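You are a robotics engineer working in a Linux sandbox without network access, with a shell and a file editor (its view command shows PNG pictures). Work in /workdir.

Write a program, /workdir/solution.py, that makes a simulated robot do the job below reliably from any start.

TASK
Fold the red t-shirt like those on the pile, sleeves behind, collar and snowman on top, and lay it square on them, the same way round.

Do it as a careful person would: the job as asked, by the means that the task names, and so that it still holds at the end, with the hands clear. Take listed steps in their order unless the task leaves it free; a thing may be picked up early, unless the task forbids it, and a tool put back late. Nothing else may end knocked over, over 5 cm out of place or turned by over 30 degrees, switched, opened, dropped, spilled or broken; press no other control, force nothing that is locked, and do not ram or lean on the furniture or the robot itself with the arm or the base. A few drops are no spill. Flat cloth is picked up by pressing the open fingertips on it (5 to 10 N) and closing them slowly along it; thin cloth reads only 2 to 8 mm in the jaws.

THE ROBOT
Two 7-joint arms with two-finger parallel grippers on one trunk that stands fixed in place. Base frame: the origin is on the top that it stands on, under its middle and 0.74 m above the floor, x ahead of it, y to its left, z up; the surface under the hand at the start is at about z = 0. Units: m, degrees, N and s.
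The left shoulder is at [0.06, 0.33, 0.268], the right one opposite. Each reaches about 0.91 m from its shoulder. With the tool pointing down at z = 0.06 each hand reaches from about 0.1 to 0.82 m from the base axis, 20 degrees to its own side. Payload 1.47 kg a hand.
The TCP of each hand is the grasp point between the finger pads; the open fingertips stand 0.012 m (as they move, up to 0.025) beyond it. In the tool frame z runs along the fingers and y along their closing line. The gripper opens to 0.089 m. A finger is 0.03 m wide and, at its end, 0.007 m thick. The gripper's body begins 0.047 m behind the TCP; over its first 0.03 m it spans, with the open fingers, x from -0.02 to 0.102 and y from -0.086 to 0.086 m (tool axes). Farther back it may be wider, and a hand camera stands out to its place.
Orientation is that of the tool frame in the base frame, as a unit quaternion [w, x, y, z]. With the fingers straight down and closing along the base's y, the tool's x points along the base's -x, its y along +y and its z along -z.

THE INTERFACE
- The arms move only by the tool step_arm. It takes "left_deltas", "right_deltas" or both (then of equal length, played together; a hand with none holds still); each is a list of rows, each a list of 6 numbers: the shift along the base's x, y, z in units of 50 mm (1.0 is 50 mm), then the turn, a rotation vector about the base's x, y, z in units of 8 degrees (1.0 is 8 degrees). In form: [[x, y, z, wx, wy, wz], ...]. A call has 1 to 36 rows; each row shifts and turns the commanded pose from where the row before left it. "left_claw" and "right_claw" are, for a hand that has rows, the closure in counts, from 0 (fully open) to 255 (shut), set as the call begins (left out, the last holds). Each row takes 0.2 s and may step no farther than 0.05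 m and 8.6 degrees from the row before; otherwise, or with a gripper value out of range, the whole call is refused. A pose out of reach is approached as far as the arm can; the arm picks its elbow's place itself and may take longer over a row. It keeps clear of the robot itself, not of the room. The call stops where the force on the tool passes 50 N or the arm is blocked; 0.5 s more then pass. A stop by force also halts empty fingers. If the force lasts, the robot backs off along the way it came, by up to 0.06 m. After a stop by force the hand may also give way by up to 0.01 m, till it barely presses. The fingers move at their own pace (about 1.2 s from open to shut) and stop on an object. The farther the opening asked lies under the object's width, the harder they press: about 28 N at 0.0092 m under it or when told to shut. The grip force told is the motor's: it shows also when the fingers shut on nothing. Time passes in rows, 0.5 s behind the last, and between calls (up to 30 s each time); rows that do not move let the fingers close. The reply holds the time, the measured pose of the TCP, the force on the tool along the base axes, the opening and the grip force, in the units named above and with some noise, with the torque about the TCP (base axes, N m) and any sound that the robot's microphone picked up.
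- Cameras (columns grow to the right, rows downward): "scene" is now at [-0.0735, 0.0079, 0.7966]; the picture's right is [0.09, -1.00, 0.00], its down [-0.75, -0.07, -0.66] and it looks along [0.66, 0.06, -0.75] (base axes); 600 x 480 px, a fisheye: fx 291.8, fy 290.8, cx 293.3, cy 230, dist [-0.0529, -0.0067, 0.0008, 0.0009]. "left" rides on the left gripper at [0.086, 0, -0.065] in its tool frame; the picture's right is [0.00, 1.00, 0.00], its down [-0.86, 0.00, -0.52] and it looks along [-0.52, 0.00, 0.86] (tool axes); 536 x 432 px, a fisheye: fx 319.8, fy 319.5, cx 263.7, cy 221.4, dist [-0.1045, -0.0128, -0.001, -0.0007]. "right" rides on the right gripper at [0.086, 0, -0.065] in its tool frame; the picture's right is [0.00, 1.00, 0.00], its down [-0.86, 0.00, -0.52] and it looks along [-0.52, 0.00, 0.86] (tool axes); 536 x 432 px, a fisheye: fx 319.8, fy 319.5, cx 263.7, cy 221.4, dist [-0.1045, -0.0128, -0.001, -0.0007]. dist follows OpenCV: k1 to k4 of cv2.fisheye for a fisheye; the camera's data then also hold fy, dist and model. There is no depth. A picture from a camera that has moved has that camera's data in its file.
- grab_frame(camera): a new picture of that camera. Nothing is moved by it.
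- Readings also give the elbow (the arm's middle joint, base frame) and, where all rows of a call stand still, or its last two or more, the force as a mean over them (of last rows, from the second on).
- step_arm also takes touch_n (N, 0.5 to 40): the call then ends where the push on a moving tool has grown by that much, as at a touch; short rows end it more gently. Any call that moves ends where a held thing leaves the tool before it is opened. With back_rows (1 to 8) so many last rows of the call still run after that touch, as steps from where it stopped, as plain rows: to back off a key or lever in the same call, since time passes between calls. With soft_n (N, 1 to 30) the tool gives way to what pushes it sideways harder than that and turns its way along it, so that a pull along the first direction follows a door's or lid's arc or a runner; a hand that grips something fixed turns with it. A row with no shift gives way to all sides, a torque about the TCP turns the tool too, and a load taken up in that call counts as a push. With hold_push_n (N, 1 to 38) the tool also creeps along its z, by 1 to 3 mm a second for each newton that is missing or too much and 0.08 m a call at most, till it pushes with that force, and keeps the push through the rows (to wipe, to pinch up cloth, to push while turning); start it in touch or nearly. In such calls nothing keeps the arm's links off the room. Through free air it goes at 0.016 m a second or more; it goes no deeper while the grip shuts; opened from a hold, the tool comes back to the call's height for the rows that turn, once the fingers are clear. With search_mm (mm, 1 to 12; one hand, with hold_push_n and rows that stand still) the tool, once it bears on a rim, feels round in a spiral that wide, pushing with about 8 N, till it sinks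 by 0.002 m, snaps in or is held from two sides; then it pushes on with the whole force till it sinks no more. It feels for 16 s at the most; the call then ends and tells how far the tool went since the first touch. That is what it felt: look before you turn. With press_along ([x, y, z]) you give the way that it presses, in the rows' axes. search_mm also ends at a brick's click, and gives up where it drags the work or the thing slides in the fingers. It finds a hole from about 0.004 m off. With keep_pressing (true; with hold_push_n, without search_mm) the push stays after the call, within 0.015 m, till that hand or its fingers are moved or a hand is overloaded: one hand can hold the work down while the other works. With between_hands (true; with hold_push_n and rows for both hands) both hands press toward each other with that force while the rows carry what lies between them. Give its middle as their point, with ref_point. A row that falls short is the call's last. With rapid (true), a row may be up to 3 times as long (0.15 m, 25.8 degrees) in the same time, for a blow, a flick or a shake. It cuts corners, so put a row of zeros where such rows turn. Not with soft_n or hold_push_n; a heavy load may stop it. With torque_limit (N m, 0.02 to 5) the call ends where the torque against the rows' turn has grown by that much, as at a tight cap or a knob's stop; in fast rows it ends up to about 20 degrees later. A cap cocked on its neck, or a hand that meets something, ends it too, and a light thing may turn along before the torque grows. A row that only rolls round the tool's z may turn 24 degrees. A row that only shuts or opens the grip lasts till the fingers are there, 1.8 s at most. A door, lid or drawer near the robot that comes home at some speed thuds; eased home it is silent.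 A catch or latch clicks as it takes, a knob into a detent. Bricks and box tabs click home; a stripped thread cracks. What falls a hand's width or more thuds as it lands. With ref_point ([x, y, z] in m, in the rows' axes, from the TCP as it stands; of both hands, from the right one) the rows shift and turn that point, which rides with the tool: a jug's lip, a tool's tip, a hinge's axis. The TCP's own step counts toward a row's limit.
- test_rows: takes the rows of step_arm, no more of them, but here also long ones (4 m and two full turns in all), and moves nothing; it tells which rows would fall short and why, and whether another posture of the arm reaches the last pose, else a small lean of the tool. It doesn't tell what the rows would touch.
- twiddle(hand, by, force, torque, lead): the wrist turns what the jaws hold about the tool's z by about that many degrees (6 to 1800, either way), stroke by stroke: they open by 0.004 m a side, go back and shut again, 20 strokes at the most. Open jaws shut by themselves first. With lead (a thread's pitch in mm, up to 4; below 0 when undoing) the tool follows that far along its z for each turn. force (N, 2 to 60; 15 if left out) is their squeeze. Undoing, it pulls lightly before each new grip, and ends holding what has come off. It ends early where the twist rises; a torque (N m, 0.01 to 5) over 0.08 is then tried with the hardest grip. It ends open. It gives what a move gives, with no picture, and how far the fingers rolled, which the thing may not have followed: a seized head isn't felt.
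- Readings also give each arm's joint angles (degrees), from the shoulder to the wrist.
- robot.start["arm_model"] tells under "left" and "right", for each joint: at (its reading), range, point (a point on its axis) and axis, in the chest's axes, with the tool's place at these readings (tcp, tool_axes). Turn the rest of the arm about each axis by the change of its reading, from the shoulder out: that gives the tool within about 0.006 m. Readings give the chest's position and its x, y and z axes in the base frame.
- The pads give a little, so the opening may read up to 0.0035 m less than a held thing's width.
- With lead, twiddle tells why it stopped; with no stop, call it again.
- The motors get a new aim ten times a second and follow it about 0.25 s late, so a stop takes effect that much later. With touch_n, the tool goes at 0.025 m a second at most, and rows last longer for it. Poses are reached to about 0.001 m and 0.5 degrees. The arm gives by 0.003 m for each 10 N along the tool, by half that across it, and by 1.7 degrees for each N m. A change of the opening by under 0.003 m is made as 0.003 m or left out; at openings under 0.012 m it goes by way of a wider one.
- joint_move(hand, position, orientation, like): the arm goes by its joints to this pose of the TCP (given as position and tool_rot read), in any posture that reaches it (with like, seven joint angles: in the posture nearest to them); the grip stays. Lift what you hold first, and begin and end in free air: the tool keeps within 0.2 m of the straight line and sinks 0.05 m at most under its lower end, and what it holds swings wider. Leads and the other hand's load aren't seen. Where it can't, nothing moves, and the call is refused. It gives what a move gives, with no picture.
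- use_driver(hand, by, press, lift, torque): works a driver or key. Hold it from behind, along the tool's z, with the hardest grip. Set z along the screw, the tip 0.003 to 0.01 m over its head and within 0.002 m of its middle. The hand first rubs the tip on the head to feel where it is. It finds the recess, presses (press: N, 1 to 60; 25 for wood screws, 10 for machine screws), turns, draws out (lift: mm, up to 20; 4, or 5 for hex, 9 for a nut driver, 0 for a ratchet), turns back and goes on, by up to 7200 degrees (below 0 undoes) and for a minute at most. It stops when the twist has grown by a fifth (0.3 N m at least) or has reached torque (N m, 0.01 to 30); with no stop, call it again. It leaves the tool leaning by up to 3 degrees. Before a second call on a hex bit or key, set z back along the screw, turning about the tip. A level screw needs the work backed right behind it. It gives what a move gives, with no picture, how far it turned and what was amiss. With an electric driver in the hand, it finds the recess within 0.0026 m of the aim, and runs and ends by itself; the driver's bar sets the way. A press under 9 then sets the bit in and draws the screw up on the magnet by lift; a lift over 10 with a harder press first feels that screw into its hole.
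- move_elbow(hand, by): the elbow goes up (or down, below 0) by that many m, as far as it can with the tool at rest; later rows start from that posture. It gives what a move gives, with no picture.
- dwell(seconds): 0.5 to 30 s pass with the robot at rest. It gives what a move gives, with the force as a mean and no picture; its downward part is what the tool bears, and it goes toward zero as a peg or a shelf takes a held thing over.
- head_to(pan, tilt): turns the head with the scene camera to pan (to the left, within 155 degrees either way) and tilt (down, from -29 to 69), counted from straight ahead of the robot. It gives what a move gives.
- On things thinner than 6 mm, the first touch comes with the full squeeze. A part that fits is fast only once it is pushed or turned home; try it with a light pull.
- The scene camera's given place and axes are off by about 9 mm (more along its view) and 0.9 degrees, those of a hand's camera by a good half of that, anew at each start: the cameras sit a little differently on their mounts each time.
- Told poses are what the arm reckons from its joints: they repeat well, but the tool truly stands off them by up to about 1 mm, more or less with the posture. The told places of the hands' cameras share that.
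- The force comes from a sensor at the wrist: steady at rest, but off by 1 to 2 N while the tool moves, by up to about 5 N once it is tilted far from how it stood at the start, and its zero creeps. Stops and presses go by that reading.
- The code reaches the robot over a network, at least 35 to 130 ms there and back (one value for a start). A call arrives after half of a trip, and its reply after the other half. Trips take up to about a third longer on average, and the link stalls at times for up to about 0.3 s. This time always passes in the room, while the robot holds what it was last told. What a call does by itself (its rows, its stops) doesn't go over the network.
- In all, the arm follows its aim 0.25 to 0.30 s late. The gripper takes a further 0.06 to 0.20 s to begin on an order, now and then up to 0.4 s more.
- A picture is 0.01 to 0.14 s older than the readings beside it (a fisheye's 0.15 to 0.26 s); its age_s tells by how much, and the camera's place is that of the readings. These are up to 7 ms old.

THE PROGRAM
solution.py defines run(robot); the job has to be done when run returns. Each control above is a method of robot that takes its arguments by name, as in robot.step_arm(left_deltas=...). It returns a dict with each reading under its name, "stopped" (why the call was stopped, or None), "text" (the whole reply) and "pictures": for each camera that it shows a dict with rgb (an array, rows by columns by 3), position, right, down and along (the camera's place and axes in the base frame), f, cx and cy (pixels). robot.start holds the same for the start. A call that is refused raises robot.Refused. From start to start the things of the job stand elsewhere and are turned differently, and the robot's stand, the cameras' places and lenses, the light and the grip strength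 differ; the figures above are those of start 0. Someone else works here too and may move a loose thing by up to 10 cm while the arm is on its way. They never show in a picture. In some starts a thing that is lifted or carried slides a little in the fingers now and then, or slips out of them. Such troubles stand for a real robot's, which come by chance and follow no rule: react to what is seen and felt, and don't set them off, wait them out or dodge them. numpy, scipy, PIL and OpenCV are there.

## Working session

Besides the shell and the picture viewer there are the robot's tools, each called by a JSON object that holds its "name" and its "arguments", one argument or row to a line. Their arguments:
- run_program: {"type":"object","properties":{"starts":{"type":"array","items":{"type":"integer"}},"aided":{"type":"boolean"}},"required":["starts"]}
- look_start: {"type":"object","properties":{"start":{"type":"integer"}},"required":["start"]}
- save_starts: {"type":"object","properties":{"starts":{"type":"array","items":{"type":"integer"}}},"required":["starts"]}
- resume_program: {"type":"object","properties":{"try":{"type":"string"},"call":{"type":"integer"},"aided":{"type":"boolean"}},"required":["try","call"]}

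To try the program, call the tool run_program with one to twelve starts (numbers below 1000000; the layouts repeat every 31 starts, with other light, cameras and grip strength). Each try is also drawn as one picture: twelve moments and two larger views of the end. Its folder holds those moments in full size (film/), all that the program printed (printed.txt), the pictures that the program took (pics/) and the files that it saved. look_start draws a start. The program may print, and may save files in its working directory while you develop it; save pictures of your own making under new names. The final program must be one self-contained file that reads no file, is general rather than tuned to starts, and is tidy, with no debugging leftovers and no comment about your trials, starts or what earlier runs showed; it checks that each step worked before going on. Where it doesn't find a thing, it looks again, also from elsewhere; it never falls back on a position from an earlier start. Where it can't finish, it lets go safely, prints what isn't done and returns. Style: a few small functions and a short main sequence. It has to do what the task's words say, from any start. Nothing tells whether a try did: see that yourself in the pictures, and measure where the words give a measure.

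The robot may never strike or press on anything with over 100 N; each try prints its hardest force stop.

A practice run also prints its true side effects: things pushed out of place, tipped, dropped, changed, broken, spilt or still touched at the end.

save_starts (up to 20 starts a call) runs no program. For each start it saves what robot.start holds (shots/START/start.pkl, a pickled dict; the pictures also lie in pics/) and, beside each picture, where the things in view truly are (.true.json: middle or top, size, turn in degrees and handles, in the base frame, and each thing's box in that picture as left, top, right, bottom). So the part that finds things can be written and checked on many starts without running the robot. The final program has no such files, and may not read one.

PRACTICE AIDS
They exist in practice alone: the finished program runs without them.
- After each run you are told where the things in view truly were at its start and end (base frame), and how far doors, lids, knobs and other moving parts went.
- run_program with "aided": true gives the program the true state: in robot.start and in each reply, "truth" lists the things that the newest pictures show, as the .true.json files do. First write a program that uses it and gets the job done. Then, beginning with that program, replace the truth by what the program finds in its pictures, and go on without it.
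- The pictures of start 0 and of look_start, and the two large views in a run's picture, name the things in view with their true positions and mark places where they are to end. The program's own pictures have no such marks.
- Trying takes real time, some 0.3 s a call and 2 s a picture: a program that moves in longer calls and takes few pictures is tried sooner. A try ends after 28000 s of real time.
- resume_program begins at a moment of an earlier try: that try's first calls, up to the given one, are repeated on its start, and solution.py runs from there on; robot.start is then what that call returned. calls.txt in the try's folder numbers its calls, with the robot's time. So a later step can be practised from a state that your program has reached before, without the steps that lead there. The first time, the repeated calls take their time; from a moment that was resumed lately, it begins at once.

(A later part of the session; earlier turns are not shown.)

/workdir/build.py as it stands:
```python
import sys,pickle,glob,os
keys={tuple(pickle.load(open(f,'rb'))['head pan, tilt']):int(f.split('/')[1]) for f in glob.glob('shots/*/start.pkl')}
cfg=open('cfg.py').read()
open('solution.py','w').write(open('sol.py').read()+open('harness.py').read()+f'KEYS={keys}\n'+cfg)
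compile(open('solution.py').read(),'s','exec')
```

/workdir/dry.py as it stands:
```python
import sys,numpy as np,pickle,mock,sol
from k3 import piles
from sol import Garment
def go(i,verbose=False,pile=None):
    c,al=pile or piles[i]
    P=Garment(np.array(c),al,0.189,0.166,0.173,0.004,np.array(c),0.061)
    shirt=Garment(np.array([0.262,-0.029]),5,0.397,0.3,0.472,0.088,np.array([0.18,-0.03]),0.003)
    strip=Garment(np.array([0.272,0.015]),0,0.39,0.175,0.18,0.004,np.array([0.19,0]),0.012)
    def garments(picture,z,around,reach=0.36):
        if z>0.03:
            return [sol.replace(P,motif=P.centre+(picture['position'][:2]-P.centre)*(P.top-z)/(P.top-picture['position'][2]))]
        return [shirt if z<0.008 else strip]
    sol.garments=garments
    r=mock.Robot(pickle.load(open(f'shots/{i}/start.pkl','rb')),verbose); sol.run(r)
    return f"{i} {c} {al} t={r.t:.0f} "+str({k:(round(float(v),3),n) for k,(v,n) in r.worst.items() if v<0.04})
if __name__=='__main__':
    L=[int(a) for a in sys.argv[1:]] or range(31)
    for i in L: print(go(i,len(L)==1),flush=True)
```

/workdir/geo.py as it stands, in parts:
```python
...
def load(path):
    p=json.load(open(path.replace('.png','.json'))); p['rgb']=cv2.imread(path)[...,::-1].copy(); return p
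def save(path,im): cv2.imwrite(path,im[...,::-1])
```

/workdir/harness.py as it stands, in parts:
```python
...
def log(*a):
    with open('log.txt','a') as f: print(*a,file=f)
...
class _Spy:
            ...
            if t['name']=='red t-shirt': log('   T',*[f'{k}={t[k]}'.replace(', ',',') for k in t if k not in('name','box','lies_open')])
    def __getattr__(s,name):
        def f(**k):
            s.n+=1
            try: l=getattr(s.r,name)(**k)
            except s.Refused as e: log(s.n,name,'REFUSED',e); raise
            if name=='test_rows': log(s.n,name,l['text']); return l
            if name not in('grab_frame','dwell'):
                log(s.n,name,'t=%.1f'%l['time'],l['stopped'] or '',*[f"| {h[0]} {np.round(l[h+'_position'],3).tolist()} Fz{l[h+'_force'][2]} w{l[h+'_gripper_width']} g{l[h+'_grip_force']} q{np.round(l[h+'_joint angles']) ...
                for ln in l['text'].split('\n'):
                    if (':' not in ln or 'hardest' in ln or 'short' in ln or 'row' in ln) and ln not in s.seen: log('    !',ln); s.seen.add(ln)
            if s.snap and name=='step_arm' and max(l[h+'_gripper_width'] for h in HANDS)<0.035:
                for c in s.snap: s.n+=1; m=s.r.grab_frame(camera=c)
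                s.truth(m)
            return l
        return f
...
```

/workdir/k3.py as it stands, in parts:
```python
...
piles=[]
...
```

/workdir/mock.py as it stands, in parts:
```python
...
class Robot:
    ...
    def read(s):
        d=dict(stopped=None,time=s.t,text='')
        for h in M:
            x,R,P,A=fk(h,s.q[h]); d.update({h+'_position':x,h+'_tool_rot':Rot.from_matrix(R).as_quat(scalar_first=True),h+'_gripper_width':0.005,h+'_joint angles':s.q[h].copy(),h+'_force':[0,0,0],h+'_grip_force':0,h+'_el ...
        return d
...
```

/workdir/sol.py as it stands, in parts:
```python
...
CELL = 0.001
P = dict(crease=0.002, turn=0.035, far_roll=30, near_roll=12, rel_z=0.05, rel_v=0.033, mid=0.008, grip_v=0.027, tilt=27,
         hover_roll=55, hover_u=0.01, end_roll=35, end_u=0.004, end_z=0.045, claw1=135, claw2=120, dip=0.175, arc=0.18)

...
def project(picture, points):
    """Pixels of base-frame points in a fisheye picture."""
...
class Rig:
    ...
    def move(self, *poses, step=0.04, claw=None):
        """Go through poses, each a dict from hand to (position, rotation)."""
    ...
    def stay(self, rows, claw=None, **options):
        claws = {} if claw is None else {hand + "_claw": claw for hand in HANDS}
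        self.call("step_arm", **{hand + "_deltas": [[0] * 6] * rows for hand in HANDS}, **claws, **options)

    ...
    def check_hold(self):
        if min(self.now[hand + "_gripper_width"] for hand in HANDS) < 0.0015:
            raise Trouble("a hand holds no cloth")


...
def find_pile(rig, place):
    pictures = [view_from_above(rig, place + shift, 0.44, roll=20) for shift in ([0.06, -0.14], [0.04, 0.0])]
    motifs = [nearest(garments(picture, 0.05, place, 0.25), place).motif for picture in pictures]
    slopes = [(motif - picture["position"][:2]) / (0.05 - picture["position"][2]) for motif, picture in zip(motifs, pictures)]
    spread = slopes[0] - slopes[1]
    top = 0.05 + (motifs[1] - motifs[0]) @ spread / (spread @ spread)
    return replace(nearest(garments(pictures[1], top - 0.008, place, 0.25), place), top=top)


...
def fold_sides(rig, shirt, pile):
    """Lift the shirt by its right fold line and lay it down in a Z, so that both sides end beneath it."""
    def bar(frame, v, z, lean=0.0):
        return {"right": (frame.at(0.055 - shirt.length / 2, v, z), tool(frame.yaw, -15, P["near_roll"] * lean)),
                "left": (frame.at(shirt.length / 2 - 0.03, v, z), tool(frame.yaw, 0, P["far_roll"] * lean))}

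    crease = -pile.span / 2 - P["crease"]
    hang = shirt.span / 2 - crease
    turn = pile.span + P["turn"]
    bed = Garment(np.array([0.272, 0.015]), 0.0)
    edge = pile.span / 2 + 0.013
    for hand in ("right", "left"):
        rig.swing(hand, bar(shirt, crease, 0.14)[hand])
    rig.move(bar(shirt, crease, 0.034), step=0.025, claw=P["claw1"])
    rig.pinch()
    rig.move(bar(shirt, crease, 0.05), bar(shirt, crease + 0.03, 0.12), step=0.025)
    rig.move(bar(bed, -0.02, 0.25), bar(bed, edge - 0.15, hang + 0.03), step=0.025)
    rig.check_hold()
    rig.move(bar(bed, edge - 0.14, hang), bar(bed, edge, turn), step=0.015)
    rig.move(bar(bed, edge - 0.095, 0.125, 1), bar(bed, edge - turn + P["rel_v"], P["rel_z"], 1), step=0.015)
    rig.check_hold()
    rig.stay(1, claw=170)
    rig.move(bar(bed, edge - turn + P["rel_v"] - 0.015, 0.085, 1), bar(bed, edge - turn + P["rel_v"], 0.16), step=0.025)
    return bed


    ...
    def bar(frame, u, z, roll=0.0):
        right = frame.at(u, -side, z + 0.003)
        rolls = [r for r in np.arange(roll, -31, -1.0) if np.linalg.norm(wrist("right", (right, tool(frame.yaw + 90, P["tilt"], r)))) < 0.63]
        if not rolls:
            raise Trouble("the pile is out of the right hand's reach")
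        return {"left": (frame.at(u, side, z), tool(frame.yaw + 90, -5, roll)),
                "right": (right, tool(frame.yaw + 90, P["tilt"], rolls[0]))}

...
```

```bash
cd /workdir && cat > ev.py <<'E'
import sys,glob,re,json,numpy as np,cv2,geo
from k3 import piles
ims=[]
pat=sys.argv[1]
for d in sorted(glob.glob(f'runs/{pat}_start*'),key=lambda d:(d[:8],int(d.split('start')[1]))):
    n=int(d.split('start')[1]); L=open(d+'/log.txt').read().split('\n')
    c,al=piles[n%31]
    Pl=[l for l in L if l.startswith('   PILE')]
    if Pl: c,al=json.loads(Pl[-1][8:])
    c=np.array(c); R=np.array([[np.cos(np.radians(al)),-np.sin(np.radians(al))],[np.sin(np.radians(al)),np.cos(np.radians(al))]])
    T=[l for l in L if l.startswith('   T ')]
    loc=lambda p:np.round(np.r_[(np.array(p[:2])-c)@R,p[2]]*1000).astype(int).tolist()
    print('==',d,L[0][8:],[l for l in L if l.startswith('real')])
    for l in L:
        if '!' in l or 'REFUSED' in l: print(l[:200])
    st=[l for l in L if 'top=0.012' in l]
    if st: print('  strip',st[-1].split('c=')[1])
    if T:
        t={k:json.loads(v) for k,v in (w.split('=') for w in T[-1].split()[1:])}
        print('  c',loc(t['centre'])[:2],'corners',[loc(p)[:2] for p in t['corners']],'hem',[loc(p) for p in t['own_corners'][:2]],'slv',[loc(p)[:2] for p in t['own_corners'][2:]],'neck',loc(t['neck']),'top',t['top_z'])
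    fp=[l for l in L if 'find_pile' in l]
    if fp: print('  seen',fp[-1].split('c=')[1])
    best=None
    for f in sorted(glob.glob(d+'/pics/*left.png'))[::-1][:4]:
        p=geo.load(f); e=np.linalg.norm(np.array(p['position'][:2])-c)
        if best is None or e<best[0]-0.02: best=(e,p)
    p=best[1]; s=np.arange(0.15,-0.15,-0.00075); U,V=np.meshgrid(s,s,indexing='ij')
    XY=np.stack([U,V],-1)@R.T+c; uv=geo.project(p,np.dstack([XY,np.full_like(U,0.078)])).astype(np.float32)
    im=cv2.remap(p['rgb'],uv[...,0],uv[...,1],cv2.INTER_CUBIC)
    px=lambda u,v:(int((0.15-v)/0.00075),int((0.15-u)/0.00075))
    cv2.rectangle(im,px(.0995,.09),px(-.0995,-.09),(255,255,0),1); cv2.rectangle(im,px(.1245,.115),px(-.1245,-.115),(0,255,255),1)
    cv2.putText(im,d[5:],(3,14),0,0.5,(255,255,255),1); ims.append(im)
cols=min(4,len(ims))
while len(ims)%cols: ims.append(ims[0]*0)
geo.save('tmp/e.png',np.vstack([np.hstack(ims[i:i+cols]) for i in range(0,len(ims),cols)]))
E
python3 ev.py 011
python3 - <<'E'
s=open('/workdir/harness.py').read()
s=s.replace("""    def __getattr__(s,name):""","""        f=[t for t in l.get('truth',[]) if t['name'].startswith('folded') and t['centre'][2]>0.045]
        if f and getattr(s,'pl',None)!=f[0]['centre']: s.pl=f[0]['centre']; log('   PILE',[f[0]['centre'][:2],f[0]['yaw']-90])
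    def __getattr__(s,name):""")
open('/workdir/harness.py','w').write(s)
E
```

```text
== runs/011_start0 {'snap': ['left']} ['real 687']
  strip [0.272, 0.016] yaw=-0.1 L=0.389 W=0.183 span=0.187 rag=0.003 motif=[-0.08, -0.005] top=0.012
  c [22, -2] corners [[98, 96], [-67, 92], [-54, -110], [108, -77]] hem [[-59, -90, 66], [-61, 53, 71]] slv [[-32, 21], [-19, -2]] neck [-83, -14, 63] top 0.105
  seen [0.28, 0.341] yaw=-7.4 L=0.208 W=0.196 span=0.220 rag=0.014 motif=[0.012, -0.001] top=0.084
== runs/011_start3 {'snap': ['left']} ['real 667']
  strip [0.27, 0.017] yaw=-0.9 L=0.384 W=0.181 span=0.189 rag=0.005 motif=[-0.074, -0.007] top=0.012
  c [11, -4] corners [[94, -86], [87, 95], [-80, 91], [-55, -115]] hem [[-76, -90, 63], [-80, 48, 68]] slv [[-49, 28], [-30, -9]] neck [-91, -16, 64] top 0.103
  seen [0.281, 0.362] yaw=3.8 L=0.206 W=0.199 span=0.219 rag=0.012 motif=[0.017, -0.004] top=0.078
== runs/011_start16 {'snap': ['left']} ['real 730']
  strip [0.273, 0.021] yaw=-0.8 L=0.387 W=0.178 span=0.191 rag=0.007 motif=[-0.078, -0.006] top=0.012
  c [18, -1] corners [[103, -87], [88, 98], [-72, 86], [-56, -115]] hem [[-65, -67, 69], [-62, 42, 71]] slv [[-46, 31], [-24, -4]] neck [-87, -25, 63] top 0.102
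  seen [0.281, 0.336] yaw=36.3 L=0.213 W=0.193 span=0.222 rag=0.016 motif=[0.014, -0.006] top=0.076
== runs/011_start26 {'snap': ['left']} ['real 648']
  strip [0.273, 0.02] yaw=0.6 L=0.390 W=0.180 span=0.187 rag=0.004 motif=[-0.078, -0.003] top=0.012
  c [21, 2] corners [[109, 91], [-54, 110], [-45, -113], [109, -85]] hem [[-68, -55, 67], [-68, 52, 69]] slv [[-28, 6], [-29, 6]] neck [-80, -2, 68] top 0.1
  seen [0.299, 0.361] yaw=-27.5 L=0.211 W=0.184 span=0.222 rag=0.023 motif=[0.017, -0.001] top=0.085
```

View /workdir/tmp/e.png

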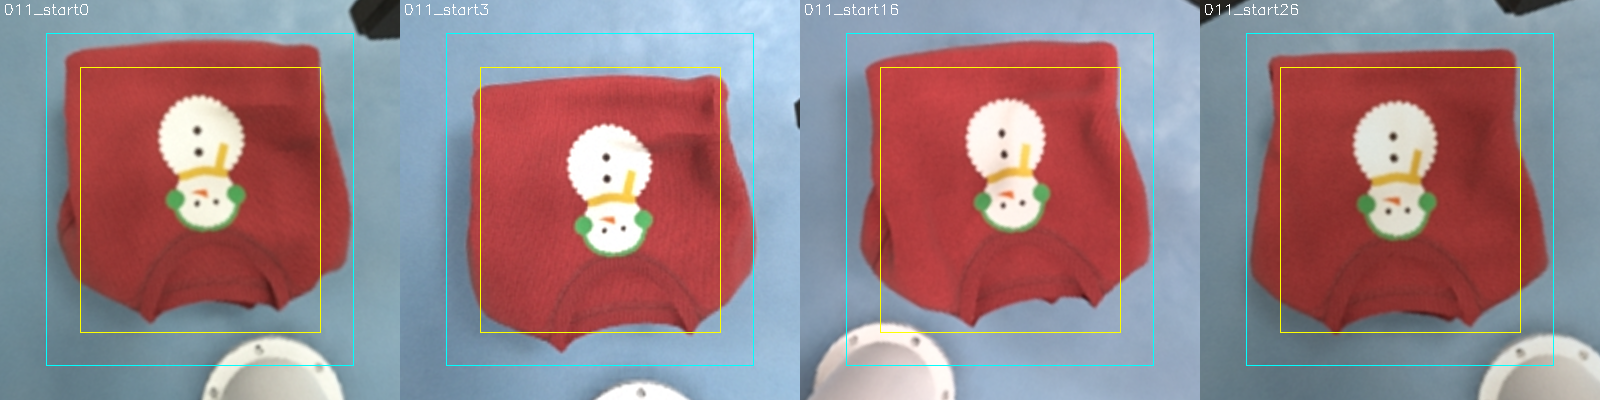

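```bash
cd /workdir && cat > cfg.py <<'E'
COMMON=dict(snap=['left'],end_u=0.01)
A=dict(crease=-0.003,turn=0.017); B=dict(crease=-0.007,turn=0.007); C=dict(crease=-0.003,turn=0.002); D=dict(crease=-0.01,turn=0.017)
VARIANTS={2:A,24:A,4:B,1:B,6:C,9:C,7:D,23:D}
TRACE=['nearest','find_shirt','find_pile']
E
python3 build.py
```

```text
(no output)
```

{"name": "run_program", "arguments": {
  "starts": [2,24,4,1,6,9,7,23],
  "aided": true
}}

```text
start 2: the program ran to its end; ended at 103 s after 74 calls; force stops 0; side effects: none; picture: runs/012_start2/film.png
truly, at the start (base frame, m): red t-shirt middle [0.255, -0.03, 0.002], its own corners (two of the hem, then the upper outer ends) [[0.473, -0.163, 0.002], [0.446, 0.137, 0.003], [0.134, 0.19, 0.003], [0.174, -0.269, 0.003]], the middle of its top edge [0.076, -0.046, 0.002], 100% lying open; folded red t-shirt middle [0.281, 0.327, 0.051], turned 79.0 degrees; folded red t-shirt middle [0.284, 0.334, 0.03], turned 80.0 degrees; folded red t-shirt middle [0.278, 0.329, 0.01], turned 78.0 degrees; yarn peg middle [0.253, -0.52, 0.065], turned 90.0 degrees; yarn peg middle [0.197, -0.52, 0.065], turned 90.0 degrees; yarn peg middle [0.253, -0.575, 0.065], turned 90.0 degrees
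truly, at the end (base frame, m): red t-shirt middle [0.287, 0.325, 0.074], its own corners (two of the hem, then the upper outer ends) [[0.191, 0.269, 0.066], [0.209, 0.363, 0.071], [0.25, 0.327, 0.066], [0.237, 0.353, 0.078]], the middle of its top edge [0.186, 0.354, 0.063], 29% lying open; folded red t-shirt middle [0.281, 0.327, 0.051], turned 79.0 degrees; folded red t-shirt middle [0.284, 0.334, 0.03], turned 80.0 degrees; folded red t-shirt middle [0.278, 0.329, 0.01], turned 78.0 degrees

start 24: the program ran to its end; ended at 107 s after 74 calls; force stops 0; side effects: none; picture: runs/012_start24/film.png
truly, at the start (base frame, m): red t-shirt middle [0.255, -0.03, 0.002], its own corners (two of the hem, then the upper outer ends) [[0.473, -0.163, 0.002], [0.446, 0.137, 0.003], [0.134, 0.19, 0.003], [0.174, -0.269, 0.003]], the middle of its top edge [0.076, -0.046, 0.002], 100% lying open; folded red t-shirt middle [0.272, 0.386, 0.051], turned 115.0 degrees; folded red t-shirt middle [0.272, 0.392, 0.03], turned 116.0 degrees; folded red t-shirt middle [0.269, 0.383, 0.01], turned 114.0 degrees; yarn peg middle [0.253, -0.52, 0.065], turned 90.0 degrees; yarn peg middle [0.197, -0.52, 0.065], turned 90.0 degrees; yarn peg middle [0.253, -0.575, 0.065], turned 90.0 degrees; yarn peg middle [0.197, -0.575, 0.065], turned 90.0 degrees
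truly, at the end (base frame, m): red t-shirt middle [0.293, 0.393, 0.075], its own corners (two of the hem, then the upper outer ends) [[0.251, 0.303, 0.068], [0.208, 0.384, 0.07], [0.277, 0.363, 0.066], [0.244, 0.371, 0.075]], the middle of its top edge [0.2, 0.35, 0.063], 30% lying open; folded red t-shirt middle [0.272, 0.386, 0.051], turned 115.0 degrees; folded red t-shirt middle [0.272, 0.392, 0.03], turned 116.0 degrees; folded red t-shirt middle [0.269, 0.383, 0.01], turned 114.0 degrees

start 4: the program ran to its end; ended at 108 s after 74 calls; force stops 0; side effects: none; picture: runs/012_start4/film.png
truly, at the start (base frame, m): red t-shirt middle [0.255, -0.03, 0.002], its own corners (two of the hem, then the upper outer ends) [[0.473, -0.163, 0.002], [0.446, 0.137, 0.003], [0.134, 0.19, 0.003], [0.174, -0.269, 0.003]], the middle of its top edge [0.076, -0.046, 0.002], 100% lying open; folded red t-shirt middle [0.309, 0.38, 0.051], turned 96.0 degrees; yarn peg middle [0.253, -0.52, 0.065], turned 90.0 degrees; folded red t-shirt middle [0.309, 0.384, 0.03], turned 97.0 degrees; folded red t-shirt middle [0.304, 0.377, 0.01], turned 94.0 degrees; yarn peg middle [0.253, -0.575, 0.065], turned 90.0 degrees; yarn peg middle [0.197, -0.52, 0.065], turned 90.0 degrees; swift arm middle [0.37, -0.63, 0.008], turned 90.0 degrees; yarn peg middle [0.197, -0.575, 0.065], turned 90.0 degrees
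truly, at the end (base frame, m): red t-shirt middle [0.319, 0.379, 0.073], its own corners (two of the hem, then the upper outer ends) [[0.241, 0.305, 0.068], [0.228, 0.394, 0.071], [0.283, 0.366, 0.066], [0.258, 0.383, 0.07]], the middle of its top edge [0.22, 0.371, 0.066], 29% lying open; folded red t-shirt middle [0.309, 0.38, 0.051], turned 96.0 degrees; folded red t-shirt middle [0.309, 0.384, 0.03], turned 97.0 degrees; folded red t-shirt middle [0.304, 0.377, 0.01], turned 94.0 degrees

start 1: the program ran to its end; ended at 22 s after 16 calls; force stops 0; side effects: none; picture: runs/012_start1/film.png
truly, at the start (base frame, m): red t-shirt middle [0.255, 0.02, 0.002], its own corners (two of the hem, then the upper outer ends) [[0.473, -0.113, 0.002], [0.446, 0.187, 0.003], [0.134, 0.24, 0.003], [0.174, -0.219, 0.003]], the middle of its top edge [0.076, 0.004, 0.002], 100% lying open; folded red t-shirt middle [0.25, 0.424, 0.051], turned 70.0 degrees; folded red t-shirt middle [0.256, 0.431, 0.03], turned 71.0 degrees; folded red t-shirt middle [0.25, 0.427, 0.01], turned 68.0 degrees
truly, at the end (base frame, m): red t-shirt middle [0.255, 0.02, 0.002], its own corners (two of the hem, then the upper outer ends) [[0.473, -0.113, 0.002], [0.446, 0.187, 0.003], [0.134, 0.24, 0.003], [0.174, -0.219, 0.003]], the middle of its top edge [0.076, 0.004, 0.002], 100% lying open; yarn peg middle [0.253, -0.47, 0.065], turned 90.0 degrees; yarn peg middle [0.197, -0.47, 0.065], turned 90.0 degrees; yarn peg middle [0.253, -0.525, 0.065], turned 90.0 degrees; folded red t-shirt middle [0.25, 0.424, 0.051], turned 70.0 degrees; yarn peg middle [0.197, -0.525, 0.065], turned 90.0 degrees; folded red t-shirt middle [0.256, 0.431, 0.03], turned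 71.0 degrees; peg block middle [0.225, -0.54, 0.015], turned 90.0 degrees; folded red t-shirt middle [0.25, 0.427, 0.01], turned 68.0 degrees; swift arm middle [0.37, -0.58, 0.008], turned 90.0 degrees
Not done: no shirt with a snowman in view

start 6: the program ran to its end; ended at 104 s after 74 calls; force stops 0; side effects: none; picture: runs/012_start6/film.png
truly, at the start (base frame, m): red t-shirt middle [0.255, -0.03, 0.002], its own corners (two of the hem, then the upper outer ends) [[0.473, -0.163, 0.002], [0.446, 0.137, 0.003], [0.134, 0.19, 0.003], [0.174, -0.269, 0.003]], the middle of its top edge [0.076, -0.046, 0.002], 100% lying open; folded red t-shirt middle [0.364, 0.334, 0.051], turned 88.0 degrees; folded red t-shirt middle [0.365, 0.341, 0.03], turned 89.0 degrees; folded red t-shirt middle [0.36, 0.335, 0.01], turned 86.0 degrees; yarn peg middle [0.253, -0.52, 0.065], turned 90.0 degrees
truly, at the end (base frame, m): red t-shirt middle [0.372, 0.332, 0.074], its own corners (two of the hem, then the upper outer ends) [[0.288, 0.302, 0.07], [0.295, 0.35, 0.073], [0.325, 0.31, 0.066], [0.331, 0.364, 0.074]], the middle of its top edge [0.267, 0.331, 0.063], 28% lying open; folded red t-shirt middle [0.364, 0.334, 0.051], turned 88.0 degrees; folded red t-shirt middle [0.365, 0.341, 0.03], turned 89.0 degrees; folded red t-shirt middle [0.36, 0.335, 0.01], turned 86.0 degrees

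start 9: the program ran to its end; ended at 105 s after 74 calls; force stops 0; side effects: none; picture: runs/012_start9/film.png
truly, at the start (base frame, m): red t-shirt middle [0.255, -0.03, 0.002], its own corners (two of the hem, then the upper outer ends) [[0.473, -0.163, 0.002], [0.446, 0.137, 0.003], [0.134, 0.19, 0.003], [0.174, -0.269, 0.003]], the middle of its top edge [0.076, -0.046, 0.002], 100% lying open; folded red t-shirt middle [0.318, 0.307, 0.051], turned 115.0 degrees; folded red t-shirt middle [0.317, 0.313, 0.03], turned 116.0 degrees; folded red t-shirt middle [0.314, 0.304, 0.01], turned 113.0 degrees; yarn peg middle [0.253, -0.52, 0.065], turned 90.0 degrees; yarn peg middle [0.197, -0.52, 0.065], turned 90.0 degrees
truly, at the end (base frame, m): red t-shirt middle [0.333, 0.314, 0.075], its own corners (two of the hem, then the upper outer ends) [[0.272, 0.234, 0.067], [0.247, 0.303, 0.071], [0.3, 0.275, 0.066], [0.278, 0.326, 0.081]], the middle of its top edge [0.239, 0.266, 0.067], 29% lying open; folded red t-shirt middle [0.318, 0.307, 0.051], turned 115.0 degrees; folded red t-shirt middle [0.317, 0.313, 0.03], turned 116.0 degrees; folded red t-shirt middle [0.314, 0.304, 0.01], turned 113.0 degrees

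start 7: the program ran to its end; ended at 106 s after 74 calls; force stops 0; side effects: none; picture: runs/012_start7/film.png
truly, at the start (base frame, m): red t-shirt middle [0.255, -0.03, 0.002], its own corners (two of the hem, then the upper outer ends) [[0.473, -0.163, 0.002], [0.446, 0.137, 0.003], [0.134, 0.19, 0.003], [0.174, -0.269, 0.003]], the middle of its top edge [0.076, -0.046, 0.002], 100% lying open; folded red t-shirt middle [0.322, 0.289, 0.051], turned 83.0 degrees; folded red t-shirt middle [0.325, 0.296, 0.03], turned 84.0 degrees; folded red t-shirt middle [0.319, 0.29, 0.01], turned 81.0 degrees; yarn peg middle [0.253, -0.52, 0.065], turned 90.0 degrees; yarn peg middle [0.197, -0.52, 0.065], turned 90.0 degrees
truly, at the end (base frame, m): red t-shirt middle [0.332, 0.286, 0.074], its own corners (two of the hem, then the upper outer ends) [[0.236, 0.258, 0.066], [0.256, 0.331, 0.07], [0.287, 0.283, 0.066], [0.286, 0.324, 0.074]], the middle of its top edge [0.23, 0.284, 0.066], 29% lying open; folded red t-shirt middle [0.322, 0.289, 0.051], turned 83.0 degrees; folded red t-shirt middle [0.325, 0.296, 0.03], turned 84.0 degrees; folded red t-shirt middle [0.319, 0.29, 0.01], turned 81.0 degrees

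start 23: the program ran to its end; ended at 104 s after 74 calls; force stops 0; side effects: none; picture: runs/012_start23/film.png
truly, at the start (base frame, m): red t-shirt middle [0.255, -0.03, 0.002], its own corners (two of the hem, then the upper outer ends) [[0.473, -0.163, 0.002], [0.446, 0.137, 0.003], [0.134, 0.19, 0.003], [0.174, -0.269, 0.003]], the middle of its top edge [0.076, -0.046, 0.002], 100% lying open; folded red t-shirt middle [0.357, 0.366, 0.051], turned 97.0 degrees; yarn peg middle [0.253, -0.52, 0.065], turned 90.0 degrees; folded red t-shirt middle [0.357, 0.37, 0.03], turned 98.0 degrees; folded red t-shirt middle [0.352, 0.363, 0.01], turned 96.0 degrees; yarn peg middle [0.197, -0.52, 0.065], turned 90.0 degrees; yarn peg middle [0.253, -0.575, 0.065], turned 90.0 degrees
truly, at the end (base frame, m): red t-shirt middle [0.364, 0.368, 0.073], its own corners (two of the hem, then the upper outer ends) [[0.279, 0.314, 0.067], [0.283, 0.384, 0.072], [0.308, 0.365, 0.066], [0.309, 0.389, 0.074]], the middle of its top edge [0.265, 0.341, 0.063], 30% lying open; folded red t-shirt middle [0.357, 0.366, 0.051], turned 97.0 degrees; folded red t-shirt middle [0.357, 0.37, 0.03], turned 98.0 degrees; folded red t-shirt middle [0.352, 0.363, 0.01], turned 96.0 degrees
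```

```bash
cd /workdir; python3 ev.py 012 | grep -v seen
```

```text
== runs/012_start1 {'snap': ['left'], 'end_u': 0.01, 'crease': -0.007, 'turn': 0.007} ['real 35']
  c [143, -378] corners [[393, -428], [265, -156], [-46, -213], [149, -630]] hem [[393, -428, 2], [265, -156, 3]] slv [[-46, -213], [149, -630]] neck [-20, -454, 2] top 0.008
== runs/012_start2 {'snap': ['left'], 'end_u': 0.01, 'crease': -0.003, 'turn': 0.017} ['real 632']
  strip [0.275, 0.028] yaw=0.9 L=0.380 W=0.167 span=0.169 rag=0.001 motif=[-0.079, -0.0] top=0.012
  c [6, -1] corners [[86, 84], [-113, 56], [-64, -105], [96, -72]] hem [[-77, -74, 66], [-78, 22, 71]] slv [[-30, -6], [-48, 17]] neck [-98, 8, 63] top 0.098
== runs/012_start4 {'snap': ['left'], 'end_u': 0.01, 'crease': -0.007, 'turn': 0.007} ['real 656']
  strip [0.273, 0.032] yaw=-0.1 L=0.388 W=0.169 span=0.169 rag=0.000 motif=[-0.079, 0.003] top=0.012
  c [10, -2] corners [[102, -69], [94, 87], [-82, 86], [-56, -108]] hem [[-75, -67, 68], [-79, 22, 71]] slv [[-27, -11], [-50, 8]] neck [-89, 0, 66] top 0.097
== runs/012_start6 {'snap': ['left'], 'end_u': 0.01, 'crease': -0.003, 'turn': 0.002} ['real 664']
  strip [0.274, 0.036] yaw=-1.0 L=0.386 W=0.158 span=0.168 rag=0.005 motif=[-0.081, 0.004] top=0.012
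  c [8, -2] corners [[91, -78], [86, 82], [-91, 69], [-74, -95]] hem [[-75, -35, 70], [-70, 14, 73]] slv [[-38, -25], [-34, 29]] neck [-97, -6, 63] top 0.096
== runs/012_start7 {'snap': ['left'], 'end_u': 0.01, 'crease': -0.01, 'turn': 0.017} ['real 661']
  strip [0.273, 0.029] yaw=0.4 L=0.390 W=0.167 span=0.171 rag=0.002 motif=[-0.079, -0.008] top=0.012
  c [10, -2] corners [[91, 84], [-82, 80], [-69, -97], [93, -81]] hem [[-82, -41, 66], [-71, 34, 70]] slv [[-34, -10], [-40, 30]] neck [-91, -16, 66] top 0.104
== runs/012_start9 {'snap': ['left'], 'end_u': 0.01, 'crease': -0.003, 'turn': 0.002} ['real 652']
  strip [0.274, 0.039] yaw=-0.9 L=0.395 W=0.158 span=0.163 rag=0.003 motif=[-0.08, 0.005] top=0.012
  c [17, 0] corners [[104, -71], [101, 77], [-85, 71], [-78, -77]] hem [[-73, -47, 67], [-66, 26, 71]] slv [[-30, -21], [-28, 34]] neck [-89, -4, 67] top 0.103
== runs/012_start23 {'snap': ['left'], 'end_u': 0.01, 'crease': -0.01, 'turn': 0.017} ['real 615']
  strip [0.273, 0.027] yaw=-0.2 L=0.388 W=0.163 span=0.170 rag=0.003 motif=[-0.077, -0.008] top=0.012
  c [7, 1] corners [[96, -71], [88, 84], [-78, 93], [-64, -101]] hem [[-84, -42, 67], [-71, 27, 72]] slv [[-49, 5], [-45, 29]] neck [-94, -14, 63] top 0.096
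== runs/012_start24 {'snap': ['left'], 'end_u': 0.01, 'crease': -0.003, 'turn': 0.017} ['real 653']
  strip [0.273, 0.027] yaw=0.4 L=0.384 W=0.167 span=0.174 rag=0.004 motif=[-0.079, 0.003] top=0.012
  c [22, -3] corners [[106, -79], [98, 83], [-80, 85], [-63, -93]] hem [[-54, -66, 68], [-59, 25, 70]] slv [[-5, -23], [-32, -2]] neck [-80, -2, 63] top 0.105
```

View /workdir/tmp/e.png

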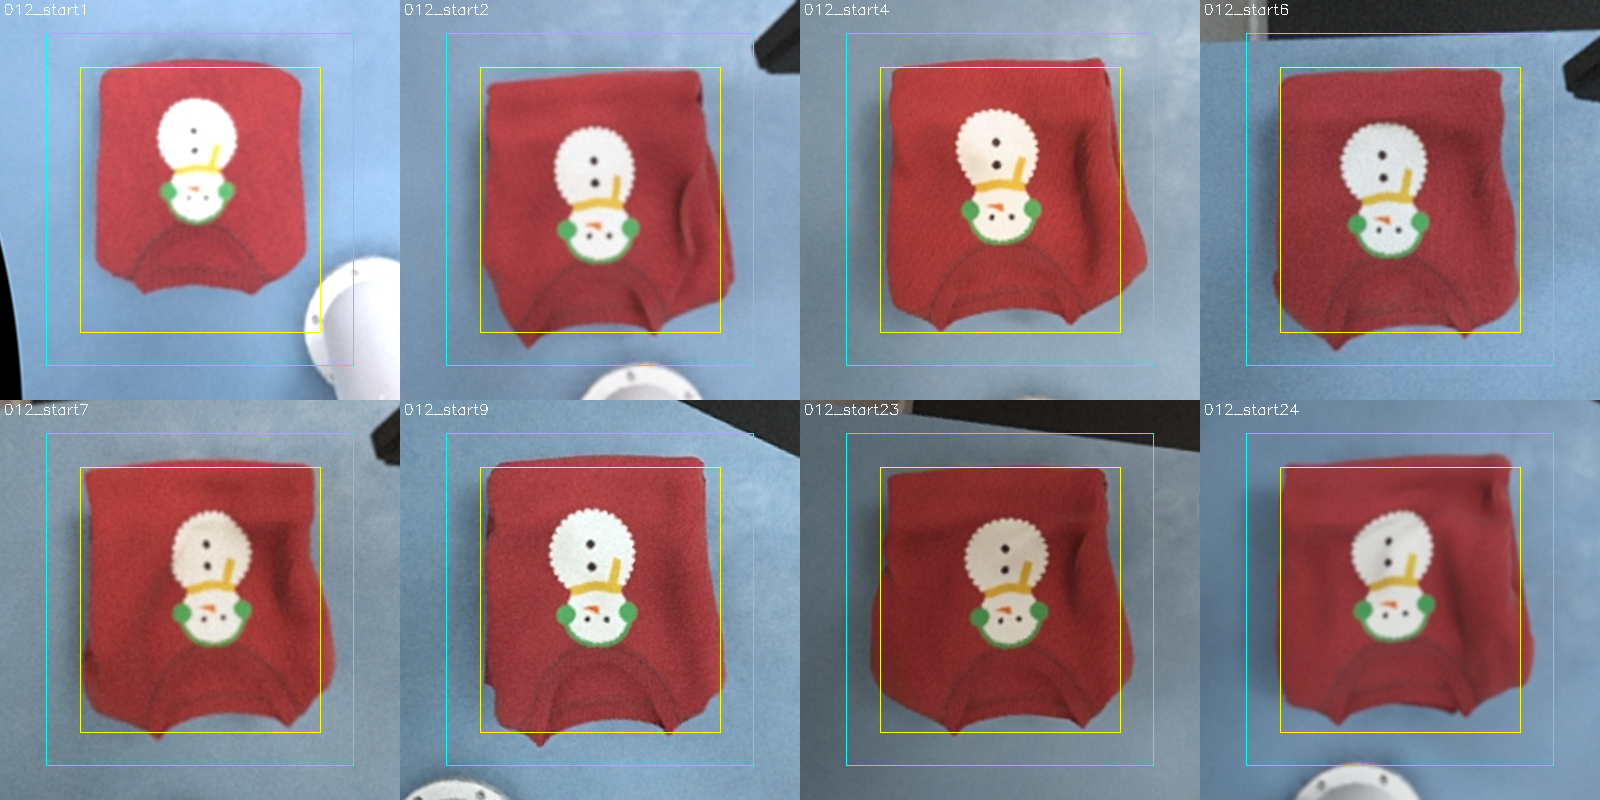

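```bash
cd /workdir && python3 - <<'E'
s=open('sol.py').read()
old=s[s.index('    rig.move(bar(bed, edge - 0.095, 0.125, 1)'):s.index('    return bed')]
new='''    body = turn - 0.02
    end = edge - body - P["drag"]
    rig.move(bar(bed, edge - 0.55 * body, 0.02 + 0.72 * body, 1), bar(bed, edge - 0.88 * body, P["low_z"], 1),
             bar(bed, end, P["rel_z"], 1), step=0.015)
    rig.check_hold()
    rig.stay(1, claw=170)
    rig.move(bar(bed, end - 0.015, 0.085, 1), bar(bed, end, 0.16), step=0.025)
'''
s=s.replace(old,new).replace('rel_v=0.033,','drag=0.02, low_z=0.075,').replace('crease=0.002, turn=0.035','crease=-0.003, turn=0.01').replace('end_u=0.004','end_u=0.01')
s=s.replace('edge = pile.span / 2 + 0.013','edge = turn - 0.02 + P["drag"] - pile.span / 2 + 0.013')
s=s.replace('([0.06, -0.14], [0.04, 0.0])','([0.06, -0.08], [0.04, 0.04])')
open('sol.py','w').write(s)
E
cat > cfg.py <<'E'
COMMON=dict(snap=['left'])
VARIANTS={1:dict(drag=0.02,turn=0.017),5:dict(drag=0.02,turn=0.002),8:dict(drag=0.04,turn=0.007),10:dict(drag=0.04,turn=-0.008),
 11:dict(drag=0.04,turn=0.002,low_z=0.06,rel_z=0.04),12:dict(drag=0.02,turn=0.007,low_z=0.06,rel_z=0.04),13:dict(drag=0.04,turn=0.002,far_roll=45,near_roll=20),14:dict(drag=0.02,turn=0.007,far_roll=45,near_roll=20,rel_z=0.04)}
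TRACE=['nearest','find_shirt','find_pile']
E
python3 build.py; sed -i 's/^def go(i,verbose=False,pile=None):/exec(open("cfg.py").read()); P0=dict(sol.P)\ndef go(i,verbose=False,pile=None):\n    sol.P.update(P0); sol.P.update(COMMON); sol.P.update(VARIANTS.get(i,{}))/' dry.py; python3 dry.py 1 5 8 10 11 12 13 14 | cut -c1-250
```

```text
1 [0.25, 0.424] -20.0 t=81 {'lwall': (0.037, 32), 'llim': (0.018, 2), 'rlim': (0.008, 18), 'arms': (0.02, 44)}
5 [0.314, 0.307] -26.0 t=80 {'llim': (0.02, 35), 'rlim': (0.008, 18), 'arms': (0.02, 44)}
8 [0.293, 0.384] -2.0 t=81 {'llim': (0.02, 35), 'rfar': (0.017, 49), 'rlim': (0.008, 18), 'arms': (0.02, 49)}
10 [0.337, 0.364] -24.0 t=81 {'llim': (0.02, 35), 'rlim': (0.008, 18), 'arms': (0.02, 44)}
11 [0.315, 0.356] -1.0 t=81 {'llim': (0.02, 35), 'rfar': (0.018, 49), 'rlim': (0.008, 18), 'arms': (0.02, 49)}
12 [0.369, 0.286] 4.0 t=80 {'llim': (0.02, 35), 'rfar': (0.014, 49), 'rlim': (0.008, 18), 'arms': (0.02, 49)}
13 [0.322, 0.348] 6.0 t=81 {'lfar': (0.015, 26), 'llim': (0.02, 35), 'rnear': (0.03, 26), 'rfar': (0.015, 47), 'rlim': (0.005, 26), 'arms': (0.021, 46)}
14 [0.354, 0.3] 13.0 t=80 {'lfar': (0.015, 26), 'llim': (0.02, 35), 'rnear': (0.029, 26), 'rfar': (0.014, 47), 'rlim': (0.005, 26), 'arms': (0.02, 46)}
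```

{"name": "run_program", "arguments": {
  "starts": [1,5,8,10,11,12,13,14],
  "aided": true
}}

```text
start 1: the program ran to its end; ended at 107 s after 74 calls; force stops 0; side effects: none; picture: runs/013_start1/film.png
truly, at the start (base frame, m): red t-shirt middle [0.255, 0.02, 0.002], its own corners (two of the hem, then the upper outer ends) [[0.473, -0.113, 0.002], [0.446, 0.187, 0.003], [0.134, 0.24, 0.003], [0.174, -0.219, 0.003]], the middle of its top edge [0.076, 0.004, 0.002], 100% lying open; folded red t-shirt middle [0.25, 0.424, 0.051], turned 70.0 degrees; folded red t-shirt middle [0.256, 0.431, 0.03], turned 71.0 degrees; folded red t-shirt middle [0.25, 0.427, 0.01], turned 68.0 degrees
truly, at the end (base frame, m): red t-shirt middle [0.248, 0.422, 0.073], its own corners (two of the hem, then the upper outer ends) [[0.136, 0.404, 0.061], [0.191, 0.5, 0.071], [0.205, 0.457, 0.067], [0.197, 0.442, 0.069]], the middle of its top edge [0.147, 0.446, 0.063], 31% lying open; folded red t-shirt middle [0.25, 0.424, 0.051], turned 70.0 degrees; folded red t-shirt middle [0.256, 0.431, 0.03], turned 71.0 degrees; folded red t-shirt middle [0.25, 0.427, 0.01], turned 68.0 degrees

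start 5: the program ran to its end; ended at 103 s after 74 calls; force stops 0; side effects: none; picture: runs/013_start5/film.png
truly, at the start (base frame, m): red t-shirt middle [0.255, -0.03, 0.002], its own corners (two of the hem, then the upper outer ends) [[0.473, -0.163, 0.002], [0.446, 0.137, 0.003], [0.134, 0.19, 0.003], [0.174, -0.269, 0.003]], the middle of its top edge [0.076, -0.046, 0.002], 100% lying open; folded red t-shirt middle [0.314, 0.307, 0.051], turned 64.0 degrees; folded red t-shirt middle [0.322, 0.313, 0.03], turned 65.0 degrees; folded red t-shirt middle [0.315, 0.31, 0.01], turned 62.0 degrees; yarn peg middle [0.253, -0.52, 0.065], turned 90.0 degrees; yarn peg middle [0.197, -0.52, 0.065], turned 90.0 degrees; yarn peg middle [0.253, -0.575, 0.065], turned 90.0 degrees
truly, at the end (base frame, m): red t-shirt middle [0.322, 0.306, 0.075], its own corners (two of the hem, then the upper outer ends) [[0.209, 0.274, 0.07], [0.256, 0.372, 0.066], [0.283, 0.3, 0.065], [0.284, 0.348, 0.075]], the middle of its top edge [0.239, 0.358, 0.064], 27% lying open; folded red t-shirt middle [0.314, 0.307, 0.051], turned 64.0 degrees; folded red t-shirt middle [0.322, 0.313, 0.03], turned 65.0 degrees; folded red t-shirt middle [0.315, 0.31, 0.01], turned 62.0 degrees

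start 8: the program ran to its end; ended at 102 s after 74 calls; force stops 0; side effects: none; picture: runs/013_start8/film.png
truly, at the start (base frame, m): red t-shirt middle [0.255, -0.03, 0.002], its own corners (two of the hem, then the upper outer ends) [[0.473, -0.163, 0.002], [0.446, 0.137, 0.003], [0.134, 0.19, 0.003], [0.174, -0.269, 0.003]], the middle of its top edge [0.076, -0.046, 0.002], 100% lying open; folded red t-shirt middle [0.293, 0.384, 0.051], turned 88.0 degrees; folded red t-shirt middle [0.293, 0.391, 0.03], turned 89.0 degrees; folded red t-shirt middle [0.288, 0.385, 0.01], turned 87.0 degrees
truly, at the end (base frame, m): red t-shirt middle [0.302, 0.386, 0.074], its own corners (two of the hem, then the upper outer ends) [[0.215, 0.351, 0.068], [0.209, 0.426, 0.066], [0.255, 0.381, 0.067], [0.255, 0.412, 0.075]], the middle of its top edge [0.204, 0.384, 0.064], 30% lying open; folded red t-shirt middle [0.293, 0.384, 0.051], turned 88.0 degrees; folded red t-shirt middle [0.293, 0.391, 0.03], turned 89.0 degrees; folded red t-shirt middle [0.288, 0.385, 0.01], turned 87.0 degrees

start 10: the program ran to its end; ended at 98 s after 67 calls; force stops 0; side effects: none; picture: runs/013_start10/film.png
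truly, at the start (base frame, m): red t-shirt middle [0.255, -0.03, 0.002], its own corners (two of the hem, then the upper outer ends) [[0.473, -0.163, 0.002], [0.446, 0.137, 0.003], [0.134, 0.19, 0.003], [0.174, -0.269, 0.003]], the middle of its top edge [0.076, -0.046, 0.002], 100% lying open; folded red t-shirt middle [0.337, 0.364, 0.051], turned 66.0 degrees; folded red t-shirt middle [0.344, 0.37, 0.03], turned 67.0 degrees; yarn peg middle [0.253, -0.52, 0.065], turned 90.0 degrees; folded red t-shirt middle [0.337, 0.367, 0.01], turned 64.0 degrees; yarn peg middle [0.197, -0.52, 0.065], turned 90.0 degrees; yarn peg middle [0.253, -0.575, 0.065], turned 90.0 degrees
truly, at the end (base frame, m): red t-shirt middle [0.339, 0.367, 0.073], its own corners (two of the hem, then the upper outer ends) [[0.237, 0.366, 0.074], [0.262, 0.415, 0.069], [0.289, 0.371, 0.066], [0.324, 0.424, 0.074]], the middle of its top edge [0.254, 0.42, 0.069], 28% lying open; folded red t-shirt middle [0.337, 0.364, 0.051], turned 66.0 degrees; folded red t-shirt middle [0.344, 0.37, 0.03], turned 67.0 degrees; folded red t-shirt middle [0.337, 0.367, 0.01], turned 64.0 degrees
Not done: a hand fell short of its aim

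start 11: the program ran to its end; ended at 106 s after 74 calls; force stops 0; side effects: none; picture: runs/013_start11/film.png
truly, at the start (base frame, m): red t-shirt middle [0.255, -0.03, 0.002], its own corners (two of the hem, then the upper outer ends) [[0.473, -0.163, 0.002], [0.446, 0.137, 0.003], [0.134, 0.19, 0.003], [0.174, -0.269, 0.003]], the middle of its top edge [0.076, -0.046, 0.002], 100% lying open; folded red t-shirt middle [0.315, 0.356, 0.051], turned 89.0 degrees; folded red t-shirt middle [0.316, 0.363, 0.03], turned 90.0 degrees; folded red t-shirt middle [0.311, 0.357, 0.01], turned 88.0 degrees; yarn peg middle [0.253, -0.52, 0.065], turned 90.0 degrees; yarn peg middle [0.197, -0.52, 0.065], turned 90.0 degrees; yarn peg middle [0.253, -0.575, 0.065], turned 90.0 degrees; yarn peg middle [0.197, -0.575, 0.065], turned 90.0 degrees
truly, at the end (base frame, m): red t-shirt middle [0.312, 0.36, 0.073], its own corners (two of the hem, then the upper outer ends) [[0.223, 0.314, 0.066], [0.226, 0.389, 0.067], [0.261, 0.345, 0.069], [0.265, 0.382, 0.076]], the middle of its top edge [0.216, 0.356, 0.063], 29% lying open; folded red t-shirt middle [0.316, 0.357, 0.051], turned 88.0 degrees; folded red t-shirt middle [0.317, 0.364, 0.03], turned 89.0 degrees; folded red t-shirt middle [0.312, 0.358, 0.01], turned 87.0 degrees

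start 12: the program ran to its end; ended at 107 s after 74 calls; force stops 0; side effects: none; picture: runs/013_start12/film.png
truly, at the start (base frame, m): red t-shirt middle [0.255, -0.03, 0.002], its own corners (two of the hem, then the upper outer ends) [[0.473, -0.163, 0.002], [0.446, 0.137, 0.003], [0.134, 0.19, 0.003], [0.174, -0.269, 0.003]], the middle of its top edge [0.076, -0.046, 0.002], 100% lying open; folded red t-shirt middle [0.369, 0.286, 0.051], turned 94.0 degrees; folded red t-shirt middle [0.369, 0.289, 0.03], turned 95.0 degrees; folded red t-shirt middle [0.364, 0.285, 0.01], turned 93.0 degrees; yarn peg middle [0.253, -0.52, 0.065], turned 90.0 degrees; yarn peg middle [0.197, -0.52, 0.065], turned 90.0 degrees; yarn peg middle [0.253, -0.575, 0.065], turned 90.0 degrees
truly, at the end (base frame, m): red t-shirt middle [0.401, 0.287, 0.074], its own corners (two of the hem, then the upper outer ends) [[0.322, 0.194, 0.064], [0.325, 0.323, 0.072], [0.368, 0.281, 0.066], [0.354, 0.3, 0.077]], the middle of its top edge [0.293, 0.272, 0.063], 31% lying open; folded red t-shirt middle [0.369, 0.286, 0.051], turned 94.0 degrees; folded red t-shirt middle [0.369, 0.289, 0.03], turned 95.0 degrees; folded red t-shirt middle [0.364, 0.285, 0.01], turned 93.0 degrees

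start 13: the program ran to its end; ended at 105 s after 74 calls; force stops 0; side effects: none; picture: runs/013_start13/film.png
truly, at the start (base frame, m): red t-shirt middle [0.255, -0.03, 0.002], its own corners (two of the hem, then the upper outer ends) [[0.473, -0.163, 0.002], [0.446, 0.137, 0.003], [0.134, 0.19, 0.003], [0.174, -0.269, 0.003]], the middle of its top edge [0.076, -0.046, 0.002], 100% lying open; folded red t-shirt middle [0.322, 0.348, 0.051], turned 96.0 degrees; folded red t-shirt middle [0.322, 0.351, 0.03], turned 97.0 degrees; folded red t-shirt middle [0.317, 0.345, 0.01], turned 94.0 degrees; yarn peg middle [0.253, -0.52, 0.065], turned 90.0 degrees; yarn peg middle [0.197, -0.52, 0.065], turned 90.0 degrees
truly, at the end (base frame, m): red t-shirt middle [0.324, 0.347, 0.074], its own corners (two of the hem, then the upper outer ends) [[0.234, 0.29, 0.066], [0.231, 0.403, 0.073], [0.272, 0.351, 0.068], [0.275, 0.353, 0.076]], the middle of its top edge [0.223, 0.323, 0.066], 31% lying open; folded red t-shirt middle [0.322, 0.348, 0.051], turned 96.0 degrees; folded red t-shirt middle [0.322, 0.351, 0.03], turned 97.0 degrees; folded red t-shirt middle [0.317, 0.345, 0.01], turned 94.0 degrees

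start 14: the program ran to its end; ended at 109 s after 74 calls; force stops 0; side effects: none; picture: runs/013_start14/film.png
truly, at the start (base frame, m): red t-shirt middle [0.255, -0.03, 0.002], its own corners (two of the hem, then the upper outer ends) [[0.473, -0.163, 0.002], [0.446, 0.137, 0.003], [0.134, 0.19, 0.003], [0.174, -0.269, 0.003]], the middle of its top edge [0.076, -0.046, 0.002], 100% lying open; folded red t-shirt middle [0.354, 0.3, 0.051], turned 103.0 degrees; folded red t-shirt middle [0.354, 0.303, 0.03], turned 104.0 degrees; folded red t-shirt middle [0.35, 0.296, 0.01], turned 101.0 degrees; yarn peg middle [0.253, -0.52, 0.065], turned 90.0 degrees; yarn peg middle [0.197, -0.52, 0.065], turned 90.0 degrees
truly, at the end (base frame, m): red t-shirt middle [0.362, 0.3, 0.074], its own corners (two of the hem, then the upper outer ends) [[0.286, 0.215, 0.065], [0.275, 0.321, 0.071], [0.32, 0.286, 0.066], [0.308, 0.305, 0.072]], the middle of its top edge [0.261, 0.271, 0.063], 30% lying open; folded red t-shirt middle [0.354, 0.3, 0.051], turned 103.0 degrees; folded red t-shirt middle [0.354, 0.303, 0.03], turned 104.0 degrees; folded red t-shirt middle [0.35, 0.296, 0.01], turned 101.0 degrees
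```

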